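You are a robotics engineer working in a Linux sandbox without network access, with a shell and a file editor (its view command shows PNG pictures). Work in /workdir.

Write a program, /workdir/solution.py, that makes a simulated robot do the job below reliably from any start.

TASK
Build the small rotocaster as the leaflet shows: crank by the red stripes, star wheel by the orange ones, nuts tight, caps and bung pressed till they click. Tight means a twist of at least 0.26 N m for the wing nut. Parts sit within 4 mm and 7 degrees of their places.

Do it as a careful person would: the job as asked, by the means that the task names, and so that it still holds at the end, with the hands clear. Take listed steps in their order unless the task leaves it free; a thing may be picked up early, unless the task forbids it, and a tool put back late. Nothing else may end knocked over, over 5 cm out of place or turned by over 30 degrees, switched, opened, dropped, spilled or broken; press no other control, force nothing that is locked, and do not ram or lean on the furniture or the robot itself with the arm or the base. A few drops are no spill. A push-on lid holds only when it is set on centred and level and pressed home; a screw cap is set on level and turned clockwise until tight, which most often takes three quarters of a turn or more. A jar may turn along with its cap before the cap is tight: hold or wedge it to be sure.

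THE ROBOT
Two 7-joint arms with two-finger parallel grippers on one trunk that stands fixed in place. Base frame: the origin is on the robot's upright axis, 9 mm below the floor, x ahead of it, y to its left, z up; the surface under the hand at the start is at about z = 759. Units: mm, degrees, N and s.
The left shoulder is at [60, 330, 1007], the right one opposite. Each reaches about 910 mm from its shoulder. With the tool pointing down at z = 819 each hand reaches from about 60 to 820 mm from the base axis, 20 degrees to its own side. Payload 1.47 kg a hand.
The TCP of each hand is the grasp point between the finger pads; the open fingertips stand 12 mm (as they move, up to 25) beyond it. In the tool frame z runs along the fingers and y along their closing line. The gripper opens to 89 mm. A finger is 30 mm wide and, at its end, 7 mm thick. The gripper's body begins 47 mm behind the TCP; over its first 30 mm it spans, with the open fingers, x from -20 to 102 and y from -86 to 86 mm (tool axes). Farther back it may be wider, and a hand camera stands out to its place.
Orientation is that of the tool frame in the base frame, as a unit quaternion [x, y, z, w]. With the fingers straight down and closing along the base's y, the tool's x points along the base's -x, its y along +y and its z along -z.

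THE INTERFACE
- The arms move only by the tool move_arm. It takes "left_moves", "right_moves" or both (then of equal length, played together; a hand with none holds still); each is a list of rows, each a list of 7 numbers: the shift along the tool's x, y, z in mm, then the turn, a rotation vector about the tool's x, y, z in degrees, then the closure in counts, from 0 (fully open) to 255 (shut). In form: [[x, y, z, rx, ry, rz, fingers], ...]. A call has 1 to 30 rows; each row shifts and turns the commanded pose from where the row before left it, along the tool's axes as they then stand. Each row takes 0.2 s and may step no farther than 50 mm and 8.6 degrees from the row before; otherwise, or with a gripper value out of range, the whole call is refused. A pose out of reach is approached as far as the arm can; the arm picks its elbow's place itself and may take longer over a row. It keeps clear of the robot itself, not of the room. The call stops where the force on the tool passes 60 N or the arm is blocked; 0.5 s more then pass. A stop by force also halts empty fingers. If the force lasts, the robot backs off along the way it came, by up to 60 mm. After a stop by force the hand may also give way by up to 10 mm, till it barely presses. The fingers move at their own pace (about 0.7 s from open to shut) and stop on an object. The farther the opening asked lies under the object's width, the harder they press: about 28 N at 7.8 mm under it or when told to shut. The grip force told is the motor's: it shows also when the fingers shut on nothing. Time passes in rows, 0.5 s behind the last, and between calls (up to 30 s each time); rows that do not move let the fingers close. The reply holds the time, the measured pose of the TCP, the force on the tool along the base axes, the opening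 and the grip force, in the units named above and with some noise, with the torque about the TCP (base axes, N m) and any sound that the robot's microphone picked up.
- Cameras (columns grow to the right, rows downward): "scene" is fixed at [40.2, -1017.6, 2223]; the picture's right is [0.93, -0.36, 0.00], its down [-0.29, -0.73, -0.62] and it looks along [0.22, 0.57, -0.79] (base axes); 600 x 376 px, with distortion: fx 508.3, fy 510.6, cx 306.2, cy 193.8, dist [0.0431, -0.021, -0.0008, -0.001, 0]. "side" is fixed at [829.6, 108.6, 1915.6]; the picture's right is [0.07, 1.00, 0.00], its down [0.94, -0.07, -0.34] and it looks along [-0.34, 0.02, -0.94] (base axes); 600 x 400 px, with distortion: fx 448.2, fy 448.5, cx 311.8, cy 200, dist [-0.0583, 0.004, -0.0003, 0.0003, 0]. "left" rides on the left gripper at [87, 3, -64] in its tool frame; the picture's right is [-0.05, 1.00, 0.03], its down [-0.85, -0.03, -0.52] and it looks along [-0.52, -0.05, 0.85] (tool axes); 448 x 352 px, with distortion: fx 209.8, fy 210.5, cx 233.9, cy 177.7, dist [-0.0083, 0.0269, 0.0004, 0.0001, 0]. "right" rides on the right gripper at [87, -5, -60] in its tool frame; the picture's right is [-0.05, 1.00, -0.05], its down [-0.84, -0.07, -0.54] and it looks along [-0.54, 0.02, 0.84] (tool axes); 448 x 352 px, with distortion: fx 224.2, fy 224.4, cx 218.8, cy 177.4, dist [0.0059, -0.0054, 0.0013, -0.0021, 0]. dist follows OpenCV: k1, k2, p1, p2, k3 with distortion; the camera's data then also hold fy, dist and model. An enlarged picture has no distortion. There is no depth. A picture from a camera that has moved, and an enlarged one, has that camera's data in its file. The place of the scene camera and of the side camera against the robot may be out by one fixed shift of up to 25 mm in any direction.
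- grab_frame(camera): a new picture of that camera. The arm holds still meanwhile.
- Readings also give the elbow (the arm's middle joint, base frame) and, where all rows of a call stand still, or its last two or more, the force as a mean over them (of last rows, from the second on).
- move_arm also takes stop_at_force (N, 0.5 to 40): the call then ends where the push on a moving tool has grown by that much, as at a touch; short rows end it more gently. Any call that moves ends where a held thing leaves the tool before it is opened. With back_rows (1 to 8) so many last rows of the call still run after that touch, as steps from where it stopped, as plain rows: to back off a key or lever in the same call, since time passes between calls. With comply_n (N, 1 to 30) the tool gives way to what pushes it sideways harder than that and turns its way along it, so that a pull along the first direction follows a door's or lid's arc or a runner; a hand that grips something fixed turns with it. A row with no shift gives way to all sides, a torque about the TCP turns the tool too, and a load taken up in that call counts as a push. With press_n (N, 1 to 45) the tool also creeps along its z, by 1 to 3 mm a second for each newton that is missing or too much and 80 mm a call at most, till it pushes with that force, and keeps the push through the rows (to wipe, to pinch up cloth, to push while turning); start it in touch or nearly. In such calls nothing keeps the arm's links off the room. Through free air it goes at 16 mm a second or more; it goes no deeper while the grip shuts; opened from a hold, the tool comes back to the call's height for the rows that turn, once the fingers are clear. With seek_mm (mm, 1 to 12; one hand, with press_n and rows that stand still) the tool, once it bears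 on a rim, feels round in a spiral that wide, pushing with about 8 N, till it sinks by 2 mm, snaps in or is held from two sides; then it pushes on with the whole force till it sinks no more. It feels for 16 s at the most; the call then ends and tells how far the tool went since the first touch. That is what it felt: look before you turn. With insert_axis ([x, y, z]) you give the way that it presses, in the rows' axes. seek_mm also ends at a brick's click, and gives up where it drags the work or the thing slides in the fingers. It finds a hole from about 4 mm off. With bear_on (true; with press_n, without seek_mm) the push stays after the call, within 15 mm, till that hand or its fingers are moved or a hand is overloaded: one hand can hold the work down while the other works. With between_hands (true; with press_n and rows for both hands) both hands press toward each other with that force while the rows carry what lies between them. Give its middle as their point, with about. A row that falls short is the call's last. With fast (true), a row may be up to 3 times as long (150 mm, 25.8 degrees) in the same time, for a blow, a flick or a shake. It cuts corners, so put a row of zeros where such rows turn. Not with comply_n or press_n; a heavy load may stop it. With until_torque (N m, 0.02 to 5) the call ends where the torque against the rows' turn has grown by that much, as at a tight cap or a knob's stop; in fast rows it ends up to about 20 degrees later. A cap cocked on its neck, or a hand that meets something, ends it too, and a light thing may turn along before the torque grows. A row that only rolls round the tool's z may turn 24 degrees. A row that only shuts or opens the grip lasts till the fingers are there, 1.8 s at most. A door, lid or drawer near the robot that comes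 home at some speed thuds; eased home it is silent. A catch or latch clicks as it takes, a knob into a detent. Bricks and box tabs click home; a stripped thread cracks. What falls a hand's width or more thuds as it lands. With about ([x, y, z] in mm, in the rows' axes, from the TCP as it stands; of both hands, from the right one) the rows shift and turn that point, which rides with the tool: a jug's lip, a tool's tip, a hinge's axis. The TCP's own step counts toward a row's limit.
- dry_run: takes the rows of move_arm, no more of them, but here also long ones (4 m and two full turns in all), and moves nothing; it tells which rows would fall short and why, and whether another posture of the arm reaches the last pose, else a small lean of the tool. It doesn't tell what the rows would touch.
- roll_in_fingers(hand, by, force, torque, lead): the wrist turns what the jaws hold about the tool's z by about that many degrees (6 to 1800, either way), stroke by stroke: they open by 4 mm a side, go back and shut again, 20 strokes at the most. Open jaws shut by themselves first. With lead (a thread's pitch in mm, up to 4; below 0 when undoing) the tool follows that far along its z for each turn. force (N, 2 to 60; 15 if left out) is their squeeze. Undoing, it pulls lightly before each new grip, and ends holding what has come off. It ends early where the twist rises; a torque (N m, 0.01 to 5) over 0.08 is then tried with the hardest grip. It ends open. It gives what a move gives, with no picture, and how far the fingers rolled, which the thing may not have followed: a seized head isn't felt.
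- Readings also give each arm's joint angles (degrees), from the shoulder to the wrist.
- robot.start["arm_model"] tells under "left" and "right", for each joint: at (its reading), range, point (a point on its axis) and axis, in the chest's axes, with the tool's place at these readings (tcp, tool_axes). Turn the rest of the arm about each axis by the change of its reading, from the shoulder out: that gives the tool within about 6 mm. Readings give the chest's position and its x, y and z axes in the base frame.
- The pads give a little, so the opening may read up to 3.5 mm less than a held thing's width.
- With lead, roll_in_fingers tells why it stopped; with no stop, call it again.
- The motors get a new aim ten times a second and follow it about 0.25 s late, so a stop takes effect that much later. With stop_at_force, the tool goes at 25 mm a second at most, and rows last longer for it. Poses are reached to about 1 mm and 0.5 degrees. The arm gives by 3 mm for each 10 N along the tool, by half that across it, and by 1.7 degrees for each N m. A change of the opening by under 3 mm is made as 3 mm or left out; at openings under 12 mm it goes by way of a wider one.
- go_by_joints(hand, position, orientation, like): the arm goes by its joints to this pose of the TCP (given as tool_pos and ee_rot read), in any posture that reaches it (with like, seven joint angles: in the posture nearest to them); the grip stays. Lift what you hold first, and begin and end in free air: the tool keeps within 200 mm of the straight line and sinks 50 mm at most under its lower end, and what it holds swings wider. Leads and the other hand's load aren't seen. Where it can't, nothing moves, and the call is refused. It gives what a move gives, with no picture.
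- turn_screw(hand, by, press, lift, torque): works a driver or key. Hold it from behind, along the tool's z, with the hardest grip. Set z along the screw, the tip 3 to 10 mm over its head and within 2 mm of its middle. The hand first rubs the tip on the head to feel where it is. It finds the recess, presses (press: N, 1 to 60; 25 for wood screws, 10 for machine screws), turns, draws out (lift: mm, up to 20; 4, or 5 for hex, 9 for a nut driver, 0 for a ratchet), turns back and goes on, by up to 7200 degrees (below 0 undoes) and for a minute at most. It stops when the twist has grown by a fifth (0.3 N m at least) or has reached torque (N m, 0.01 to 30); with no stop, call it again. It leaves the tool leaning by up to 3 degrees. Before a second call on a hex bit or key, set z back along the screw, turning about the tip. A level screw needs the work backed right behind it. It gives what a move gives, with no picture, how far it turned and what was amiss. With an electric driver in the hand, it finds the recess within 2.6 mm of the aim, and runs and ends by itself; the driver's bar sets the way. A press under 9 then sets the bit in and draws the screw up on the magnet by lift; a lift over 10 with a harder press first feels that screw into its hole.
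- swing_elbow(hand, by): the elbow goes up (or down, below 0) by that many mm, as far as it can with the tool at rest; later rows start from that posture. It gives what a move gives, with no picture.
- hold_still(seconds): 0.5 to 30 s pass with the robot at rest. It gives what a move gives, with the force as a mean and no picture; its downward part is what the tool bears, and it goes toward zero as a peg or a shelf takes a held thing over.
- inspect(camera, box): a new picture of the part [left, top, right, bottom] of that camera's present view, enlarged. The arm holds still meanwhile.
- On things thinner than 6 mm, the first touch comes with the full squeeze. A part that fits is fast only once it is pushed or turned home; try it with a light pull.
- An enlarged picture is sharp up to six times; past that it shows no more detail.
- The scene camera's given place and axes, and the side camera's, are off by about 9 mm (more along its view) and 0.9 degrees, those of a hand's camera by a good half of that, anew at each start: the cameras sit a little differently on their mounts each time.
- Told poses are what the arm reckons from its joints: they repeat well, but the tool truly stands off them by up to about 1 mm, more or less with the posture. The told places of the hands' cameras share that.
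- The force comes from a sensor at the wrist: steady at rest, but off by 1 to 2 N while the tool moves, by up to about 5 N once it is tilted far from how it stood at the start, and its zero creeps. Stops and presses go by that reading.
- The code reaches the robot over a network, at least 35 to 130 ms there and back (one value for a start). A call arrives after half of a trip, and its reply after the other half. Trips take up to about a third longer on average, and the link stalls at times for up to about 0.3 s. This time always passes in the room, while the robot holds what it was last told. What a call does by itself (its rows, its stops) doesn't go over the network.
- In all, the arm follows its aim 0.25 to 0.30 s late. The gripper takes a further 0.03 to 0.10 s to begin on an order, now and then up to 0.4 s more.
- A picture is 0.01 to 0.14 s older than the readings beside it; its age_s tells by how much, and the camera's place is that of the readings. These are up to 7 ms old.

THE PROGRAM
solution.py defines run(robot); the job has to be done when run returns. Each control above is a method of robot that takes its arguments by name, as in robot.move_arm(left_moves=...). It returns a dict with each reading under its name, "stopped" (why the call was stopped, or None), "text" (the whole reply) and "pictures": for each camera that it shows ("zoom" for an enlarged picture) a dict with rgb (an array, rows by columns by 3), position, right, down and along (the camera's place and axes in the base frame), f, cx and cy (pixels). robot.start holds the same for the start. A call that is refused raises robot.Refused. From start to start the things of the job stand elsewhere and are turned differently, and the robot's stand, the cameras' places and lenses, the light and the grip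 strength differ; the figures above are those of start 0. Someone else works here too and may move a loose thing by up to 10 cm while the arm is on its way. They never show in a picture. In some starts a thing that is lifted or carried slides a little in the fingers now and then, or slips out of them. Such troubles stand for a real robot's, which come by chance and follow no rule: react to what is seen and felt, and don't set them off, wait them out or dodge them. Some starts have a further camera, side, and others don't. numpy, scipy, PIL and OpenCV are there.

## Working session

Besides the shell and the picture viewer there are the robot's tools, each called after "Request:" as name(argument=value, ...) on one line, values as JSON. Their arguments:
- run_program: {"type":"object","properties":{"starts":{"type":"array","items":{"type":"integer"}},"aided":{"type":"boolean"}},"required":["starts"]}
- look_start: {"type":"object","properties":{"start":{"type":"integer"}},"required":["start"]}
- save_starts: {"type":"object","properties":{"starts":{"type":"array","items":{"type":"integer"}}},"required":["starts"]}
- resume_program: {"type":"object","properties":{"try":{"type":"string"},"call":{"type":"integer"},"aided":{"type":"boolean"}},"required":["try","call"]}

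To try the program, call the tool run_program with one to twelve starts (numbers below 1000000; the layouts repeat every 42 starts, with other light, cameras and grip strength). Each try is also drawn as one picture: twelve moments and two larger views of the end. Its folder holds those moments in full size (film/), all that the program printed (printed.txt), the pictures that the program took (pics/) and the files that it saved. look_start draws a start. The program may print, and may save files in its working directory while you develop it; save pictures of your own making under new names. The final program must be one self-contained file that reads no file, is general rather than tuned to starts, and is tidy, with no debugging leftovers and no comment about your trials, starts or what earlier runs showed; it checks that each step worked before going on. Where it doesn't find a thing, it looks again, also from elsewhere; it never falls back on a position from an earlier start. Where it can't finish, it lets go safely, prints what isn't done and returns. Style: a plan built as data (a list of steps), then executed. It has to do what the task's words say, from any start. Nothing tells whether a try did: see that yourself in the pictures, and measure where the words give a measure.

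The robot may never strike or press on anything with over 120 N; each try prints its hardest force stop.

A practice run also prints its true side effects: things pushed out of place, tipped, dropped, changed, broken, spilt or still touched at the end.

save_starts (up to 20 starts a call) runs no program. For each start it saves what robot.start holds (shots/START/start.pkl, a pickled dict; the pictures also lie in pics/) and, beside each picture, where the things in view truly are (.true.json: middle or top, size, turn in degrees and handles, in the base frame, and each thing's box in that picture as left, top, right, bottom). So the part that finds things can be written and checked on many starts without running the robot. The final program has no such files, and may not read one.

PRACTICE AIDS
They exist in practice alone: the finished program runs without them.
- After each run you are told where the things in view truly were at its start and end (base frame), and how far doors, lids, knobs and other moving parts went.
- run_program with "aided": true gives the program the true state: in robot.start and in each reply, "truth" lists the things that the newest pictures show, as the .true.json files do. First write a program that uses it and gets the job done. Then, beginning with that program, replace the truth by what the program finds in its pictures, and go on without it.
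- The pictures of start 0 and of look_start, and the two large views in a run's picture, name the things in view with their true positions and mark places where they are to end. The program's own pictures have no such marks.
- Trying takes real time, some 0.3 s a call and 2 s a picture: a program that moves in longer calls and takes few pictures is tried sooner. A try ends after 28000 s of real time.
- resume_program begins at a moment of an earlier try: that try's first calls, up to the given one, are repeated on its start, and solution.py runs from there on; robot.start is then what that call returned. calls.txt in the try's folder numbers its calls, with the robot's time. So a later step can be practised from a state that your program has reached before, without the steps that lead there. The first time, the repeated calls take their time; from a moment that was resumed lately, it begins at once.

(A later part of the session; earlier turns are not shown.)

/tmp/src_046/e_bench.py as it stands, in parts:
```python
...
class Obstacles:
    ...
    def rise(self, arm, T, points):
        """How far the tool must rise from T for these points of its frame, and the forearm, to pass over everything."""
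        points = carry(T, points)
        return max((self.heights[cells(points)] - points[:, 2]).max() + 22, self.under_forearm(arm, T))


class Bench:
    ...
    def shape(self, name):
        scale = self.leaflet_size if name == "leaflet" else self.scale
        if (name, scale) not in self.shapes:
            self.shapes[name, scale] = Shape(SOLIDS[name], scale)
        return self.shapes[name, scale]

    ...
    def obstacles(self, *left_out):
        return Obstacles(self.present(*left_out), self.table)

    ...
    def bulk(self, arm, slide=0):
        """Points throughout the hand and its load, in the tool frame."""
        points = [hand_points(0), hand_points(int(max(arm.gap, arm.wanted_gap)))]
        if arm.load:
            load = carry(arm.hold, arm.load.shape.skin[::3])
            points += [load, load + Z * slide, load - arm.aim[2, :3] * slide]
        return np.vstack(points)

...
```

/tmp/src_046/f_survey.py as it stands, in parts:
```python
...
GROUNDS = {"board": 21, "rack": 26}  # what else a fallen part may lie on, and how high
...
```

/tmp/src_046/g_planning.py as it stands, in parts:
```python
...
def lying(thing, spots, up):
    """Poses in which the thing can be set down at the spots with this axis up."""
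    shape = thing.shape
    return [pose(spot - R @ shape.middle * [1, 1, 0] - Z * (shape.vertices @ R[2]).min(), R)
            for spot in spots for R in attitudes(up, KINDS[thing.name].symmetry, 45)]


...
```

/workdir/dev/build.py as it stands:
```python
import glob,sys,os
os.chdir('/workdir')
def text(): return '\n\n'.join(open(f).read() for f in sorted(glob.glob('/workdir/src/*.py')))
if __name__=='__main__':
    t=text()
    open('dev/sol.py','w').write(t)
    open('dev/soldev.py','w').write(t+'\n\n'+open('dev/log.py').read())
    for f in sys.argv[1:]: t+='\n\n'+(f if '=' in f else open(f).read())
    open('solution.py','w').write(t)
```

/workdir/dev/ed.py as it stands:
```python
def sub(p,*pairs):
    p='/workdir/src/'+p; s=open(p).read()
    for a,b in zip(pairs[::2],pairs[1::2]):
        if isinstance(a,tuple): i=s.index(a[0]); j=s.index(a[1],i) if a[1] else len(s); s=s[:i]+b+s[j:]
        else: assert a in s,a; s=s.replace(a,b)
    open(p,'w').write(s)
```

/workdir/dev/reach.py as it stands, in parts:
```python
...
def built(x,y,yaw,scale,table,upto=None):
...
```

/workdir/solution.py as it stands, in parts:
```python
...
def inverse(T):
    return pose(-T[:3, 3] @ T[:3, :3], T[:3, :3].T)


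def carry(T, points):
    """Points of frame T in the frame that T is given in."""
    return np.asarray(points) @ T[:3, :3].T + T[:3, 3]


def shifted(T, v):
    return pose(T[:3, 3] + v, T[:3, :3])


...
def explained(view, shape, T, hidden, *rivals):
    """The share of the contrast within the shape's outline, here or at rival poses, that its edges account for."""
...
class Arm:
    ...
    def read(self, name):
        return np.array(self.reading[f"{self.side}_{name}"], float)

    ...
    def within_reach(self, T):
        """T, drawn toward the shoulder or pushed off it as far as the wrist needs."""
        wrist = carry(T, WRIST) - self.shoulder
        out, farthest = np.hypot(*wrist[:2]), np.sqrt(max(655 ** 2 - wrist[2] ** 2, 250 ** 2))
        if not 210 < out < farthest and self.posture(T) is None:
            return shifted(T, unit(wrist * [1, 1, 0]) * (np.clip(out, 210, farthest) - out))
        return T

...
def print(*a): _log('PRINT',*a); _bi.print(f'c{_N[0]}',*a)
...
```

View /tmp/s.png

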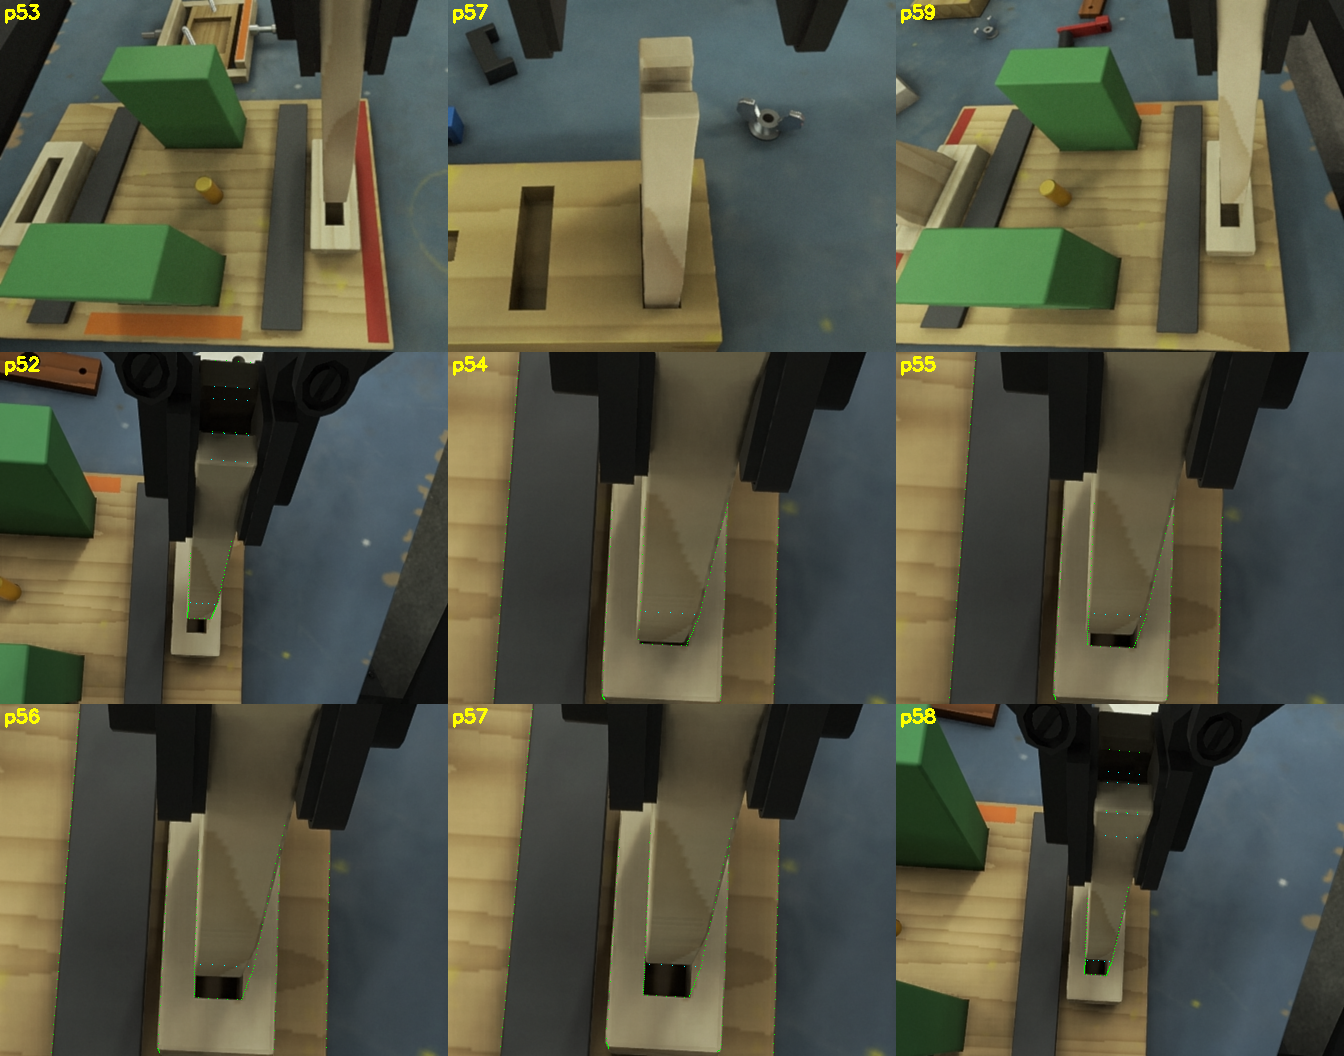

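```bash
cd /workdir; sed -n '/^def visible_edges/,$p' src/c_vision.py; sed -n '/^def concealed/,/^def exposure/p;/^def merit/,$p' src/cc_spotting.py
```

```text
def visible_edges(view, shape, T, screens=(), most=10000):
    """Edge points that the view should show: indices, pixels, outward normals, is on the outline."""
    eye = carry(inverse(T), view.eye)
    facing = np.einsum("nkj,nj->nk", shape.sides, unit(eye - shape.points))
    outline = (facing.max(1) > 0) & (facing.min(1) <= 0)
    points = carry(T, shape.points)
    pixels = view.project(points)
    crease = ~shape.smooth & (facing.min(1) > 0.12)
    index = np.flatnonzero((outline | crease) & view.shows(pixels, 3))
    index = index[::len(index) // most + 1]
    lifted = carry(T, shape.points[index] + (BEVEL + 0.05) * shape.sides[index].sum(1))
    index = index[unhidden(lifted, view.eye, [(shape, T), *view.screens, *screens])]
    pixels = pixels[index]
    along = unit(view.project(carry(T, shape.points[index] + 0.1 * shape.tangents[index])) - pixels)
    normals = along[:, ::-1] * [1, -1]
    front = shape.sides[index, facing[index].argmax(1)]
    inward = np.cross(front, shape.tangents[index])
    inward *= -np.sign((inward * shape.sides[index].sum(1)).sum(1))[:, None]
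    inside = view.project(carry(T, shape.points[index] + 0.1 * inward)) - pixels
    normals *= np.where((normals * inside).sum(1) > 0, -1, 1)[:, None]
    return index, pixels, normals, outline[index]


def edge_profiles(view, pixels, normals, steps):
    """How strong an edge lies at each inner step along the normals: in light, and in grey levels."""
    along = normals[:, None, None, ::-1] * [1, -1] * np.array([-2.5, -1, 1, 2.5])[:, None, None]
    strips = sample(view.light, pixels[:, None, None] + along + normals[:, None, None] * steps[:, None])
    one, other = (strips[:, 0] + strips[:, 1]) / 2, (strips[:, 2] + strips[:, 3]) / 2
    agreement = np.einsum("nsc,nsc->ns", one[:, 2:] - one[:, :-2], other[:, 2:] - other[:, :-2])
    contrast = np.sqrt(np.maximum(agreement, 0))
    return contrast, contrast / (2 * np.sqrt((one + other)[:, 1:-1] @ np.full(3, 1 / 6)))


def find_edges(view, pixels, normals, reach):
    """For each pixel, how far along its normal the likeliest edge lies, and that edge's contrast."""
    if not len(pixels):
        return np.zeros((2, 0))
    steps = np.arange(-int(reach) - 2, int(reach) + 3)
    contrast, levels = edge_profiles(view, pixels, normals, steps)
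    before, here, after = contrast[:, :-2], contrast[:, 1:-1], contrast[:, 2:]
    steps, levels = steps[2:-2], ((here >= before) & (here > after)) * levels[:, 1:-1]
    rows, best = np.arange(len(pixels)), (levels / (levels + 12) * np.exp(-(steps / reach) ** 2)).argmax(1)
    before, here, after = before[rows, best], here[rows, best], after[rows, best]
    fine = np.clip((after - before) / np.maximum(2 * (2 * here - before - after), 1e-6), -0.5, 0.5)
    return steps[best] + fine, levels[rows, best]


def edge_motions(view, shape, T, frame, screens, most):
    """Visible edge pixels, their normals, and how far each moves per mm or degree that the frame moves."""
    index, pixels, normals, _ = visible_edges(view, shape, T, screens, most)
    points, axes = carry(T, shape.points[index]), frame[:3, :3].T[:, None]
    moves = np.concatenate([axes + 0 * points, np.radians(np.cross(axes, points - frame[:3, 3]))])
    return pixels, normals, ((view.project(points + moves * 1e-3) - pixels) * normals).sum(-1).T * 1e3


def rough_step(shape, T, views, frame, spread, screens, slack):
    """The move, in units of the spread, that brings the most edges onto edges up to `slack` mm away."""
    profiles, motions, half = [], [], 24
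    for view in views:
        pixels, normals, motion = edge_motions(view, shape, T, frame, screens, 60 + 150 // len(views))
        if len(pixels):
            stride = max(slack / view.grain(carry(T, shape.middle)) / half, 0.6)
            levels = edge_profiles(view, pixels, normals, np.arange(-half - 1, half + 2) * stride)[1]
            profiles.append(levels / (levels + 12))
            motions.append(motion * spread / stride)
    best, random = np.zeros((1, 6)), np.random.default_rng(0)
    for width, blur in ((1, 4), (0.5, 3), (0.3, 2), (0.17, 1), (0.1, 1), (0.05, 0)) if profiles else ():
        wide = cv2.blur(cv2.dilate(np.vstack(profiles), np.ones((1, blur | 1))), (2 * blur + 1, 1))
        trials = np.vstack([best, np.resize(best, (500, 6)) + random.normal(0, 0.6 * width, (500, 6))])
        at = np.clip(trials @ np.vstack(motions).T + half + 0.5, 0, 2 * half).astype(int)
        scores = wide[np.arange(len(wide)), at].mean(1) - 0.008 * (trials ** 2).sum(1)
        best = trials[np.argsort(-scores)[:15]]
    return best[0]


def fit(shape, T, views, spread, screens=(), slack=0.0, axes=np.eye(3), pivot=None):
    """The pose near T at which the shape's edges lie best on those in the pictures.

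    spread tells how far it may be shifted along the axes and turned about them round the pivot;
    slack, in mm, how far to search for edges that may be more than a millimetre off.
    """
    frame = pose(carry(T, shape.middle) if pivot is None else pivot, axes)
    within, spread = inverse(frame) @ T, np.array(spread, float)
    views = [view for view in views if view.shows(view.project(carry(T, shape.skin))).any()]
    x = rough_step(shape, T, views, frame, spread, screens, slack) if slack else np.zeros(6)
    for reach in (1.5 + slack / 10, 1 + slack / 30, 0.6, None):
        moved = frame @ nudged(np.eye(4), x * spread)
        T = moved @ within
        if reach is None or not views:
            return T
        rows = []
        for view in views:
            pixels, normals, motion = edge_motions(view, shape, T, moved, screens, 400)
            grain = view.grain(carry(T, shape.middle))
            noise, pixel_reach = np.hypot(0.35, 0.15 / grain), np.clip(reach / grain, 2, 20)
            offsets, contrast = find_edges(view, pixels, normals, pixel_reach)
            weights = np.clip((contrast - 2) / 10, 0, 1) * min(1, 40 / (len(pixels) + 1)) / noise ** 2
            rows.append(np.c_[motion * spread, offsets, weights, np.tile([2 * noise, pixel_reach], (len(pixels), 1))])
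        J, (offsets, weights, finest, widest) = np.vstack(rows)[:, :6], np.vstack(rows)[:, 6:].T
        step = np.zeros(6)
        for k in range(1, 9):
            w = weights / (1 + ((J @ step - offsets) / np.maximum(finest, widest / k)) ** 2) ** 2
            step = np.linalg.solve(J.T @ (J * w[:, None]) + np.eye(6), J.T @ (w * offsets) - x)
        x = x + step


def on_table(slack, turning=5):
    """The spread of a thing that may have been pushed about, but lies as it lay."""
    return [slack, slack, 0.001, 0.001, 0.001, turning]


def support(shape, T, views, screens=()):
    """The share of the shape's visible edges that the pictures do show; all directions count alike."""
    borne, total = 0.0, 3.0
    for view in views:
        _, pixels, normals, outline = visible_edges(view, shape, T, screens, 400)
        tolerance = np.hypot(0.9, 0.4 / view.grain(carry(T, shape.middle)))
        offsets, contrast = find_edges(view, pixels, normals, 2 * tolerance)
        crowding = ((normals @ normals.T) ** 4).mean(1) if len(pixels) else 1
        weights = np.where(outline, 0.5, 0.25) / np.maximum(crowding, 0.12)
        borne += weights @ (np.clip((contrast - 1) / 3, 0, 1) / (1 + (offsets / tolerance) ** 4))
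        total += weights.sum()
    return borne / total
def concealed(view, shape, T, screens):
    """The pixels that are blind, or in which screens stand before the shape at T."""
    index, pixels, _, _ = visible_edges(view, shape, T, most=150)
    points, hidden = carry(T, shape.points[index]), blind(view, [])
    free = unhidden(points + 2 * unit(view.eye - points), view.eye, screens)
    if not free.all():
        rows, columns = np.nonzero(covered(view, screens) & covered(view, [(shape, T)]))
        hidden[rows, columns] |= ~free[cKDTree(pixels).query(np.c_[columns, rows])[1]]
    return hidden


class Matcher:
    """Compares drawings of a shape with the colours of a view whose pixels are `grain` mm wide."""
    BORDER, UNSEEN = 100, 0.3

    def __init__(self, view, shape, hidden, grain):
        zoom = np.clip(3 * grain / np.sqrt(shape.radius), 0.1, 1)
        self.view, self.shape, self.zoom = view, shape, zoom
        self.colours = sorted({solid.colour for solid in shape.solids})
        maps = [view.palette[colour] for colour in self.colours]
        maps = [np.where(hidden, np.float32(self.UNSEEN), m) for m in maps + [np.max(maps, axis=0)]]
        self.maps = [np.pad(cv2.resize(m, None, None, zoom, zoom, cv2.INTER_AREA), self.BORDER,
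                            constant_values=self.UNSEEN) for m in maps]

    def best(self, T, reach):
        """How well the shape can be made to match by moving it up to `reach` pixels, and its pose then."""
        points = carry(T, self.shape.vertices)
        pixels = (np.clip(self.view.project(points), -5000, 5000) + 0.5) * self.zoom - 0.5 + self.BORDER
        reach = int(reach * self.zoom)
        low = np.maximum(pixels.min(0) - 3, reach).astype(int)
        high = np.minimum(pixels.max(0) + 5, np.array(self.maps[0].shape[::-1]) - reach).astype(int)
        if (high - low < 3).any():
            return 0.0, T
        labels = np.zeros((high - low)[::-1] * 3, np.uint8)
        corners = (pixels - low) * 3 + 1
        for i in np.argsort(np.maximum.reduceat(points[:, 2], [span.start for span in self.shape.spans])):
            paint(labels, corners[self.shape.spans[i]], self.colours.index(self.shape.solids[i].colour) + 1)
        labels = labels[1::3, 1::3]
        areas = [labels == i + 1 for i in range(len(self.colours))]
        weights = np.sqrt([area.sum() + 1e-6 for area in areas])
        areas.append((cv2.dilate(labels, np.ones((5, 5))) > 0) & (labels == 0))
        window = tuple(slice(a - reach, b + reach) for a, b in zip(low[::-1], high[::-1]))
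        scores = sum(cv2.matchTemplate(m[window], np.float32(area * weight / max(area.sum(), 1)), cv2.TM_CCORR)
                     for m, area, weight in zip(self.maps, areas, [*weights / weights.sum(), -0.6]))
        _, score, _, at = cv2.minMaxLoc(scores)
        middle = carry(T, self.shape.middle)
        moved = self.view.on_level(self.view.project(middle) + (np.array(at) - reach) / self.zoom, middle[2])
        return score, shifted(T, moved - middle)


def blobs(view, colour, hidden):
    """Yields the centre, half the extent and the area, in pixels, of each patch of a colour."""
    mask = (view.palette[colour] > 0.5) & view.palette.over_table & ~hidden
    joined = cv2.morphologyEx(mask.astype(np.uint8), cv2.MORPH_CLOSE, np.ones((3, 3)))
    _, _, stats, centres = cv2.connectedComponentsWithStats(joined)
    for i in np.argsort(-stats[1:, 4])[:6] + 1:
        yield centres[i], stats[i, 2:4].max() / 2, stats[i, 4]


def attitudes(up, symmetry, step):
    """The distinct ways, `step` degrees apart, in which a thing can lie with this axis up."""
    level = turn(X * 180) if up[2] < -0.99 else turn(unit(np.cross(up, Z)) * angle(up, Z))
    folds = sum(angle(R @ up, up) < 1 for R in symmetry)
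    return [turn(Z * yaw) @ level for yaw in np.arange(0, 360 / folds if folds < 12 else 1, step)]


def explained(view, shape, T, hidden, *rivals):
    """The share of the contrast within the shape's outline, here or at rival poses, that its edges account for."""
    pixels = visible_edges(view, shape, T)[1]
    rows, columns = np.nonzero(covered(view, [(shape, U) for U in (T, *rivals)]) & ~hidden)
    if not len(rows) or not len(pixels):
        return 0.0
    near = 1.5 + shape.spacing / 2 / view.grain(carry(T, shape.middle))
    distances = cKDTree(pixels).query(np.c_[columns, rows], distance_upper_bound=near)[0]
    contrast = view.palette.contrast[rows, columns]
    return contrast @ (distances < near) / (contrast.sum() + 1e-6)


def exposure(view, shape, T, screens):
def merit(shape, T, views, screens):
    """From 0 to 1, how well the views bear out that the shape stands at T."""
    total, weights = 0.0, 0.1
    for view in views:
        weight = exposure(view, shape, T, screens)
        if weight > 0.01:
            hidden = concealed(view, shape, T, screens)
            colours = Matcher(view, shape, hidden, view.grain(carry(T, shape.middle))).best(T, 0)[0]
            edges = support(shape, T, [view], screens) * explained(view, shape, T, hidden)
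            total, weights = total + weight * np.sqrt(max(colours, 0) * edges), weights + weight
    return total / weights


def spot(view, shape, kind, ups, levels, screens):
    """Yields (score, pose) for what may be this shape, lying at one of the levels with one of the axes up."""
    hidden = blind(view, screens)
    marks = np.vstack([solid.vertices for solid in shape.solids if solid.colour == kind.colour])
    mark, least_area = (marks.min(0) + marks.max(0)) / 2, np.prod(np.sort(np.ptp(marks, axis=0))[1:]) / 12
    for centre, extent, area in blobs(view, kind.colour, hidden):
        grain = view.grain(view.on_level(centre, levels[0]))
        if area * grain ** 2 < least_area:
            continue
        matcher, trials = Matcher(view, shape, hidden, grain), []
        for floor, up in itertools.product(levels, ups):
            for R in attitudes(up, kind.symmetry, np.clip(800 / shape.radius, 6, 15)):
                height = floor - ((shape.vertices - mark) @ R[2]).min()
                T = pose(view.on_level(centre, height) - R @ mark, R)
                trials.append(matcher.best(T, min(extent, 60) + 0.3 * shape.radius / grain))
        least = max(0.2, max(score for score, _ in trials) - 0.15)
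        yield from (trial for trial in trials if trial[0] > least)


def distinct(trials, shape, kind, most):
    """The poses of the best (score, pose) trials, leaving out near repeats and crowds at one place."""
    kept = []
    for _, T in sorted(trials, key=lambda trial: -trial[0]):
        near = [U for U in kept if np.linalg.norm(carry(T, shape.middle) - carry(U, shape.middle)) < shape.radius / 2]
        alike = any(np.trace(U[:3, :3].T @ T[:3, :3] @ R) > 2.8 for U in near for R in kind.symmetry)
        if len(kept) < most and len(near) < 4 and not alike:
            kept.append(T)
    return kept
```

```bash
cd /workdir; python3 dev/build.py; awk 'length>120{print FILENAME":"FNR": "$0}' src/*.py; grep -n -i "open(\|pickle\|print(\|debug\|todo\|start [0-9]\|earlier run\|truth\|import " solution.py
```

```text
src/e_bench.py:163:         return arm.within_reach(shifted(T, Z * max(self.obstacles(arm.load).rise(arm, T, self.bulk(arm, slide)), least)))
src/f_survey.py:119:                  (1, (np.abs(ahead + 15) < 15) & (beside < 0)), (1, (np.abs(ahead - 45) < 45) & (np.abs(beside - 15) < 15))]
src/f_survey.py:156:         if thing.name in GROUNDS and (np.abs(carry(inverse(thing.pose), point)) < thing.shape.vertices.max(0))[:2].all():
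src/g_planning.py:138:         worth = np.minimum(room, 70) - np.maximum(awkward - 60, 0) / 3 - np.linalg.norm(points - thing.middle, axis=-1) / 30
src/g_planning.py:174:         key = (function, *[np.int32(a * 100 + 1e6 + 0.3).tobytes() if isinstance(a, np.ndarray) else a for a in arguments])
src/g_planning.py:222:         return [lying(self.thing, spots, up) for up in kind.ups + kind.odd_ups * (not lies_as_usual(self.thing)) if spots]
src/h_handling.py:52:         accounted = 0.7 * explained(view, thing.shape, T, hidden) + 0.3 * explained(view, thing.shape, T, hidden, thing.pose)
src/h_handling.py:311:     later.things, later.placed = [thing for thing in bench.things if thing.host or thing.name not in used], {**bench.placed}
src/i_plan.py:122:         print("Not done: " + ", ".join(dict.fromkeys(step.label for step in undone)) if undone else "The rotocaster is built.")
1:import collections
2:import contextlib
3:import copy
4:import functools
5:import itertools
7:import cv2
8:import numpy as np
9:from scipy.optimize import least_squares
10:from scipy.spatial import cKDTree
11:from scipy.spatial.transform import Rotation
1150:def footprint(thing, margin=0):
1423:    paint(evidence, footprint(bench.placed["board"]), 0.6)
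1546:            paint(bench.bare, footprint(thing, 15), 1)
1809:            paint(free, footprint(other), 0)
2719:            print(f"{step.label}: {trouble}")
2745:        print(trouble)
2748:        print("Not done: nothing is built.")
2750:        print("Not done: " + ", ".join(dict.fromkeys(step.label for step in undone)) if undone else "The rotocaster is built.")
```

```bash
cd /workdir && wc -l solution.py && awk 'length>120 {print FILENAME": "FNR": "$0}' src/*.py && cat dev/ed.py && cat dev/build.py
```

```text
2750 solution.py
src/e_bench.py: 163:         return arm.within_reach(shifted(T, Z * max(self.obstacles(arm.load).rise(arm, T, self.bulk(arm, slide)), least)))
src/f_survey.py: 119:                  (1, (np.abs(ahead + 15) < 15) & (beside < 0)), (1, (np.abs(ahead - 45) < 45) & (np.abs(beside - 15) < 15))]
src/f_survey.py: 156:         if thing.name in GROUNDS and (np.abs(carry(inverse(thing.pose), point)) < thing.shape.vertices.max(0))[:2].all():
src/g_planning.py: 138:         worth = np.minimum(room, 70) - np.maximum(awkward - 60, 0) / 3 - np.linalg.norm(points - thing.middle, axis=-1) / 30
src/g_planning.py: 174:         key = (function, *[np.int32(a * 100 + 1e6 + 0.3).tobytes() if isinstance(a, np.ndarray) else a for a in arguments])
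src/g_planning.py: 222:         return [lying(self.thing, spots, up) for up in kind.ups + kind.odd_ups * (not lies_as_usual(self.thing)) if spots]
src/h_handling.py: 52:         accounted = 0.7 * explained(view, thing.shape, T, hidden) + 0.3 * explained(view, thing.shape, T, hidden, thing.pose)
src/h_handling.py: 311:     later.things, later.placed = [thing for thing in bench.things if thing.host or thing.name not in used], {**bench.placed}
src/i_plan.py: 122:         print("Not done: " + ", ".join(dict.fromkeys(step.label for step in undone)) if undone else "The rotocaster is built.")
def sub(p,*pairs):
    p='/workdir/src/'+p; s=open(p).read()
    for a,b in zip(pairs[::2],pairs[1::2]):
        if isinstance(a,tuple): i=s.index(a[0]); j=s.index(a[1],i) if a[1] else len(s); s=s[:i]+b+s[j:]
        else: assert a in s,a; s=s.replace(a,b)
    open(p,'w').write(s)
import glob,sys,os
os.chdir('/workdir')
def text(): return '\n\n'.join(open(f).read() for f in sorted(glob.glob('/workdir/src/*.py')))
if __name__=='__main__':
    t=text()
    open('dev/sol.py','w').write(t)
    open('dev/soldev.py','w').write(t+'\n\n'+open('dev/log.py').read())
    for f in sys.argv[1:]: t+='\n\n'+(f if '=' in f else open(f).read())
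    open('solution.py','w').write(t)
```

```bash
cd /workdir && sed -n 159,164p src/e_bench.py; echo ---; sed -n 116,121p src/f_survey.py; echo ---; sed -n 152,159p src/f_survey.py; echo ---; sed -n 135,140p src/g_planning.py; echo ---; sed -n 171,178p src/g_planning.py; echo ---; sed -n 218,223p src/g_planning.py; echo ---; sed -n 49,55p src/h_handling.py; echo ---; sed -n 308,314p src/h_handling.py; echo ---; cat src/i_plan.py
```

```text
        return np.vstack(points)

    def over(self, arm, T, least, slide=0):
        """T, raised by at least so much, and till the hand and its load are above everything."""
        return arm.within_reach(shifted(T, Z * max(self.obstacles(arm.load).rise(arm, T, self.bulk(arm, slide)), least)))

---
        ahead, beside = offsets[..., 0], np.abs(offsets[..., 1]) - 207
        foot = (ahead > 0) & (ahead < 180) & (beside < 0)
        zones = [(-1, foot), (-0.5, foot & (ahead < 30)), (-0.5, foot & (ahead < 90) & (beside > -30)),
                 (1, (np.abs(ahead + 15) < 15) & (beside < 0)), (1, (np.abs(ahead - 45) < 45) & (np.abs(beside - 15) < 15))]
        scores = cv2.filter2D(evidence, -1, sum(weight * zone / zone.sum() for weight, zone in zones))
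        best = max(best, (*cv2.minMaxLoc(scores)[1::2], yaw, size))
---

def ground_under(bench, point):
    """The board or the rack, if the point lies over it."""
    for thing in bench.present():
        if thing.name in GROUNDS and (np.abs(carry(inverse(thing.pose), point)) < thing.shape.vertices.max(0))[:2].all():
            return thing
    return None

---
    stretch = [np.abs(np.linalg.norm((points - arm.shoulder)[..., :2], axis=-1) - HANDY) for arm in bench.arms]
    spots, taken = [], room < 5
    for awkward in (np.maximum(*stretch),) * 2 + tuple(stretch):
        worth = np.minimum(room, 70) - np.maximum(awkward - 60, 0) / 3 - np.linalg.norm(points - thing.middle, axis=-1) / 30
        if not taken.all():
            spots.append(points[~taken][worth[~taken].argmax()])
---
        return self.transfer([self.thing.pose], [self.thing.pose], Arrival(), worst)

    def recall(self, function, *arguments):
        key = (function, *[np.int32(a * 100 + 1e6 + 0.3).tobytes() if isinstance(a, np.ndarray) else a for a in arguments])
            self.known[key] = function(*arguments)

---

    def stops(self):
        """For each axis that may point up, the poses in which the thing can be set down on its way."""
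        kind, spots = KINDS[self.thing.name], self.recall(free_spots, self.bench, self.thing)
        return [lying(self.thing, spots, up) for up in kind.ups + kind.odd_ups * (not lies_as_usual(self.thing)) if spots]

---
        oddness = (0.03 * (max(moved[2], 0) + np.log1p(np.linalg.norm(moved[:3]))) + 0.003 * np.linalg.norm(moved[3:])
                   + 0.004 * slack + 0.3 * max(plain - exposure(view, thing.shape, T, screens), 0))
        hidden = concealed(view, thing.shape, T, screens)
        accounted = 0.7 * explained(view, thing.shape, T, hidden) + 0.3 * explained(view, thing.shape, T, hidden, thing.pose)
        return (borne * accounted ** 0.5 - oddness if borne > SEEN else -1), T

    trials = [trial(0, 0, [0.8, 0.5, 0.4, 0.2, 0.5, 0.2], 2)]
---
def as_built(bench, steps):
    """A copy of the bench as it will stand after these steps."""
    later, used = copy.copy(bench), {step.part for step in steps}
    later.things, later.placed = [thing for thing in bench.things if thing.host or thing.name not in used], {**bench.placed}
    for step in steps:
        if step.label not in later.placed:
            later.placed[step.label] = later.add(step.part, goal_of(later, step))
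---
# ---------------------------------------------------------------------------
# The build, in the leaflet's order
# ---------------------------------------------------------------------------

# A part goes to the pose `at` within its host. It goes in along `way` (in the host's axes), and first
# meets the host `depth` mm short of its place. `finish` tells how it is made fast, and `play` how far
# it is free to shift in its place along the host's axes.
Step = collections.namedtuple("Step", "label part host at depth finish play way", defaults=("set", (0.5, 0.5, 0), -Z))
ACROSS = turn(Z * 90)
ALONG_X, ALONG_Y, LOOSE = (3, 0.5, 0), (0.5, 3, 0), (1.5, 1.5, 0)
ATTEMPTS = 10


def make_plan(upright_cap, frame_cap):
    crank = Step("crank", "crank", "outer frame", pose((143, 0, 18)), 18, "push", ALONG_X, -X)
    star_wheel = Step("star wheel", "star wheel", "inner frame", pose((0, -98, 18)), 18, "push", ALONG_Y, Y)
    first_nut = Step("first wing nut", "wing nut", "inner frame", pose((50.2, 0, 59.6)), 9, "run down", LOOSE)
    second_nut = Step("second wing nut", "wing nut", "inner frame", pose((-50.2, 0, 59.6)), 9, "touch down", LOOSE)
    return [
        Step("peg", "peg", "board", pose((22, 0, 7)), 14),
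        Step("orange-side rest", "rest", "board", pose((0, -68.1, 9)), 12),
        Step("plain-side rest", "rest", "board", pose((0, 68.1, 9)), 12),
        Step("red-side upright", "upright", "board", pose((130.1, 0, 9), ACROSS), 34),
        Step("plain-side upright", "upright", "board", pose((-130.1, 0, 9), ACROSS), 34),
        Step("outer frame", "outer frame", "board", pose((0, 0, 127.8)), 12, "set", ALONG_X),
        Step("inner frame", "inner frame", "outer frame", pose(), 12, "set", ALONG_Y),
        Step("red-side upright's cap", upright_cap, "red-side upright", pose((0, 0, 134.5)), 7.5, "click", ALONG_Y),
        Step("plain-side upright's cap", upright_cap, "plain-side upright", pose((0, 0, 134.5)), 7.5, "click", ALONG_Y),
        Step("orange-side frame cap", frame_cap, "outer frame", pose((0, -78.1, 14.8)), 8, "click", ALONG_Y),
        Step("plain-side frame cap", frame_cap, "outer frame", pose((0, 78.1, 14.8)), 8, "click", ALONG_Y),
        crank,
        star_wheel,
        Step("lower mould", "lower mould", "inner frame", pose((0, 0, 6)), 8),
        Step("upper mould", "upper mould", "lower mould", pose((0, 0, 21.8)), 6),
        Step("batten", "batten", "inner frame", pose((0, 0, 49.6)), 19),
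        first_nut,
        second_nut,
        first_nut._replace(finish="tighten"),
        second_nut._replace(finish="tighten"),
        first_nut._replace(finish="tighten"),
        Step("bung", "bung", "upper mould", pose((0, 0, 23.8)), 11, "plug"),
        crank._replace(finish="reseat"),
        star_wheel._replace(finish="reseat"),
    ]


def recover(bench):
    """After trouble, brings the working hand into free air, empty."""
    arm = bench.active
    if arm:
        withdraw(bench, arm)
        if arm.load:
            put_aside(bench, arm)


def catch_up(bench, step):
    """Finds again whatever is no longer where it was."""
    if bench.doubted:
        find_build(bench)
        bench.doubted = False
        if bench.latest and bench.latest.label == step.host and not misfits_at(bench, step):
            check(bench, bench.latest)
    for thing in [thing for thing in bench.things if thing.astray]:
        bench.things.remove(thing)
        bench.letdowns.append(thing.middle)
        search(bench, thing.name, near=thing.middle)
    if step.label not in bench.placed and all(part.host for part in bench.named(step.part)):
        search(bench, step.part)


def carry_out(bench, step, *later_steps):
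    """Does one step, trying afresh after trouble; True if it is done."""
    for attempt in range(ATTEMPTS):
        try:
            if attempt:
                recover(bench)
            if step.host not in bench.placed and not carry_out(bench, bench.latest):
                break
            catch_up(bench, step)
            if not bench.latest:
                clear_site(bench, [step, *later_steps])
            if beyond_reach(bench, step):
                draw_nearer(bench)
                continue
            if step.label not in bench.placed:
                put_in(bench, step)
            FINISHES[step.finish].action(bench, step)
            bench.latest = step
            return True
        except Trouble as trouble:
            print(f"{step.label}: {trouble}")
            bench.shun_venture()
    return False


def stand_back(bench):
    """Leaves the hands empty and out of the way; a load that can't be put aside is set down on the spot."""
    for last_try in (False, False, True):
        arm = bench.active
        with contextlib.suppress(Trouble):
            if arm and arm.load and last_try:
                arm.advance(-Z, arm.aim[2, 3] - bench.table, 3)
                let_go(bench, arm)
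            if arm:
                recover(bench)
                bench.park(arm)


def run(robot):
    bench, undone = Bench(robot), None
    try:
        survey(bench)
        undone = make_plan(*read_leaflet(bench))
        while undone and carry_out(bench, *undone):
            del undone[0]
    except Trouble as trouble:
        print(trouble)
    stand_back(bench)
    if undone is None:
        print("Not done: nothing is built.")
    else:
        print("Not done: " + ", ".join(dict.fromkeys(step.label for step in undone)) if undone else "The rotocaster is built.")
```

```bash
cd /workdir && cp solution.py /tmp/sol_before.py && cd dev && python3 - <<'E'
from ed import sub
sub('e_bench.py',"        return arm.within_reach(shifted(T, Z * max(self.obstacles(arm.load).rise(arm, T, self.bulk(arm, slide)), least)))",
"        return arm.within_reach(\n            shifted(T, Z * max(self.obstacles(arm.load).rise(arm, T, self.bulk(arm, slide)), least)))")
sub('f_survey.py',"(beside < 0)), (1, (np.abs(ahead - 45)","(beside < 0)),\n                 (1, (np.abs(ahead - 45)",
"        if thing.name in GROUNDS and (np.abs(carry(inverse(thing.pose), point)) < thing.shape.vertices.max(0))[:2].all():",
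"        if (thing.name in GROUNDS\n                and (np.abs(carry(inverse(thing.pose), point)) < thing.shape.vertices.max(0))[:2].all()):")
sub('g_planning.py',"        worth = np.minimum(room, 70) - np.maximum(awkward - 60, 0) / 3 - np.linalg.norm(points - thing.middle, axis=-1) / 30",
"        worth = (np.minimum(room, 70) - np.maximum(awkward - 60, 0) / 3\n                 - np.linalg.norm(points - thing.middle, axis=-1) / 30)",
"if isinstance(a, np.ndarray) else a for a in arguments])","if isinstance(a, np.ndarray) else a\n                           for a in arguments])",
"        return [lying(self.thing, spots, up) for up in","        return [lying(self.thing, spots, up)\n                for up in")
sub('h_handling.py',"        accounted = 0.7 * explained(view, thing.shape, T, hidden) + 0.3 * explained(view, thing.shape, T, hidden, thing.pose)",
"        accounted = (0.7 * explained(view, thing.shape, T, hidden)\n                     + 0.3 * explained(view, thing.shape, T, hidden, thing.pose))",
"    later.things, later.placed = [thing for thing in bench.things if thing.host or thing.name not in used], {**bench.placed}",
"    later.things, later.placed = ([thing for thing in bench.things if thing.host or thing.name not in used],\n                                  {**bench.placed})")
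sub('i_plan.py','''for step in undone)) if undone else "The rotocaster is built.")''','''for step in undone))
              if undone else "The rotocaster is built.")''')
E
cd /workdir && python3 dev/build.py && python3 -c "
import ast
print(ast.dump(ast.parse(open('solution.py').read()))==ast.dump(ast.parse(open('/tmp/sol_before.py').read())))
import solution" && awk 'length>120' solution.py | wc -l && grep -n -i -E "start [0-9]|trial run|debug|TODO|open\(|imwrite|imread|truth" solution.py; head -30 solution.py; md5sum solution.py
```

```text
True
0
import collections
import contextlib
import copy
import functools
import itertools

import cv2
import numpy as np
from scipy.optimize import least_squares
from scipy.spatial import cKDTree
from scipy.spatial.transform import Rotation

cv2.setNumThreads(1)

# ---------------------------------------------------------------------------
# Poses and solids (mm and degrees throughout)
# ---------------------------------------------------------------------------

X, Y, Z = np.eye(3)
BEVEL = 0.15


def unit(v):
    v = np.asarray(v, float)
    return v / np.maximum(np.linalg.norm(v, axis=-1, keepdims=True), 1e-12)


def turn(rotvec):
    """Rotation matrix of a rotation vector given in degrees."""
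    return cv2.Rodrigues(np.radians(np.asarray(rotvec, float)))[0]
2fe032a6b494e756ba2b479de636377d  solution.py
```

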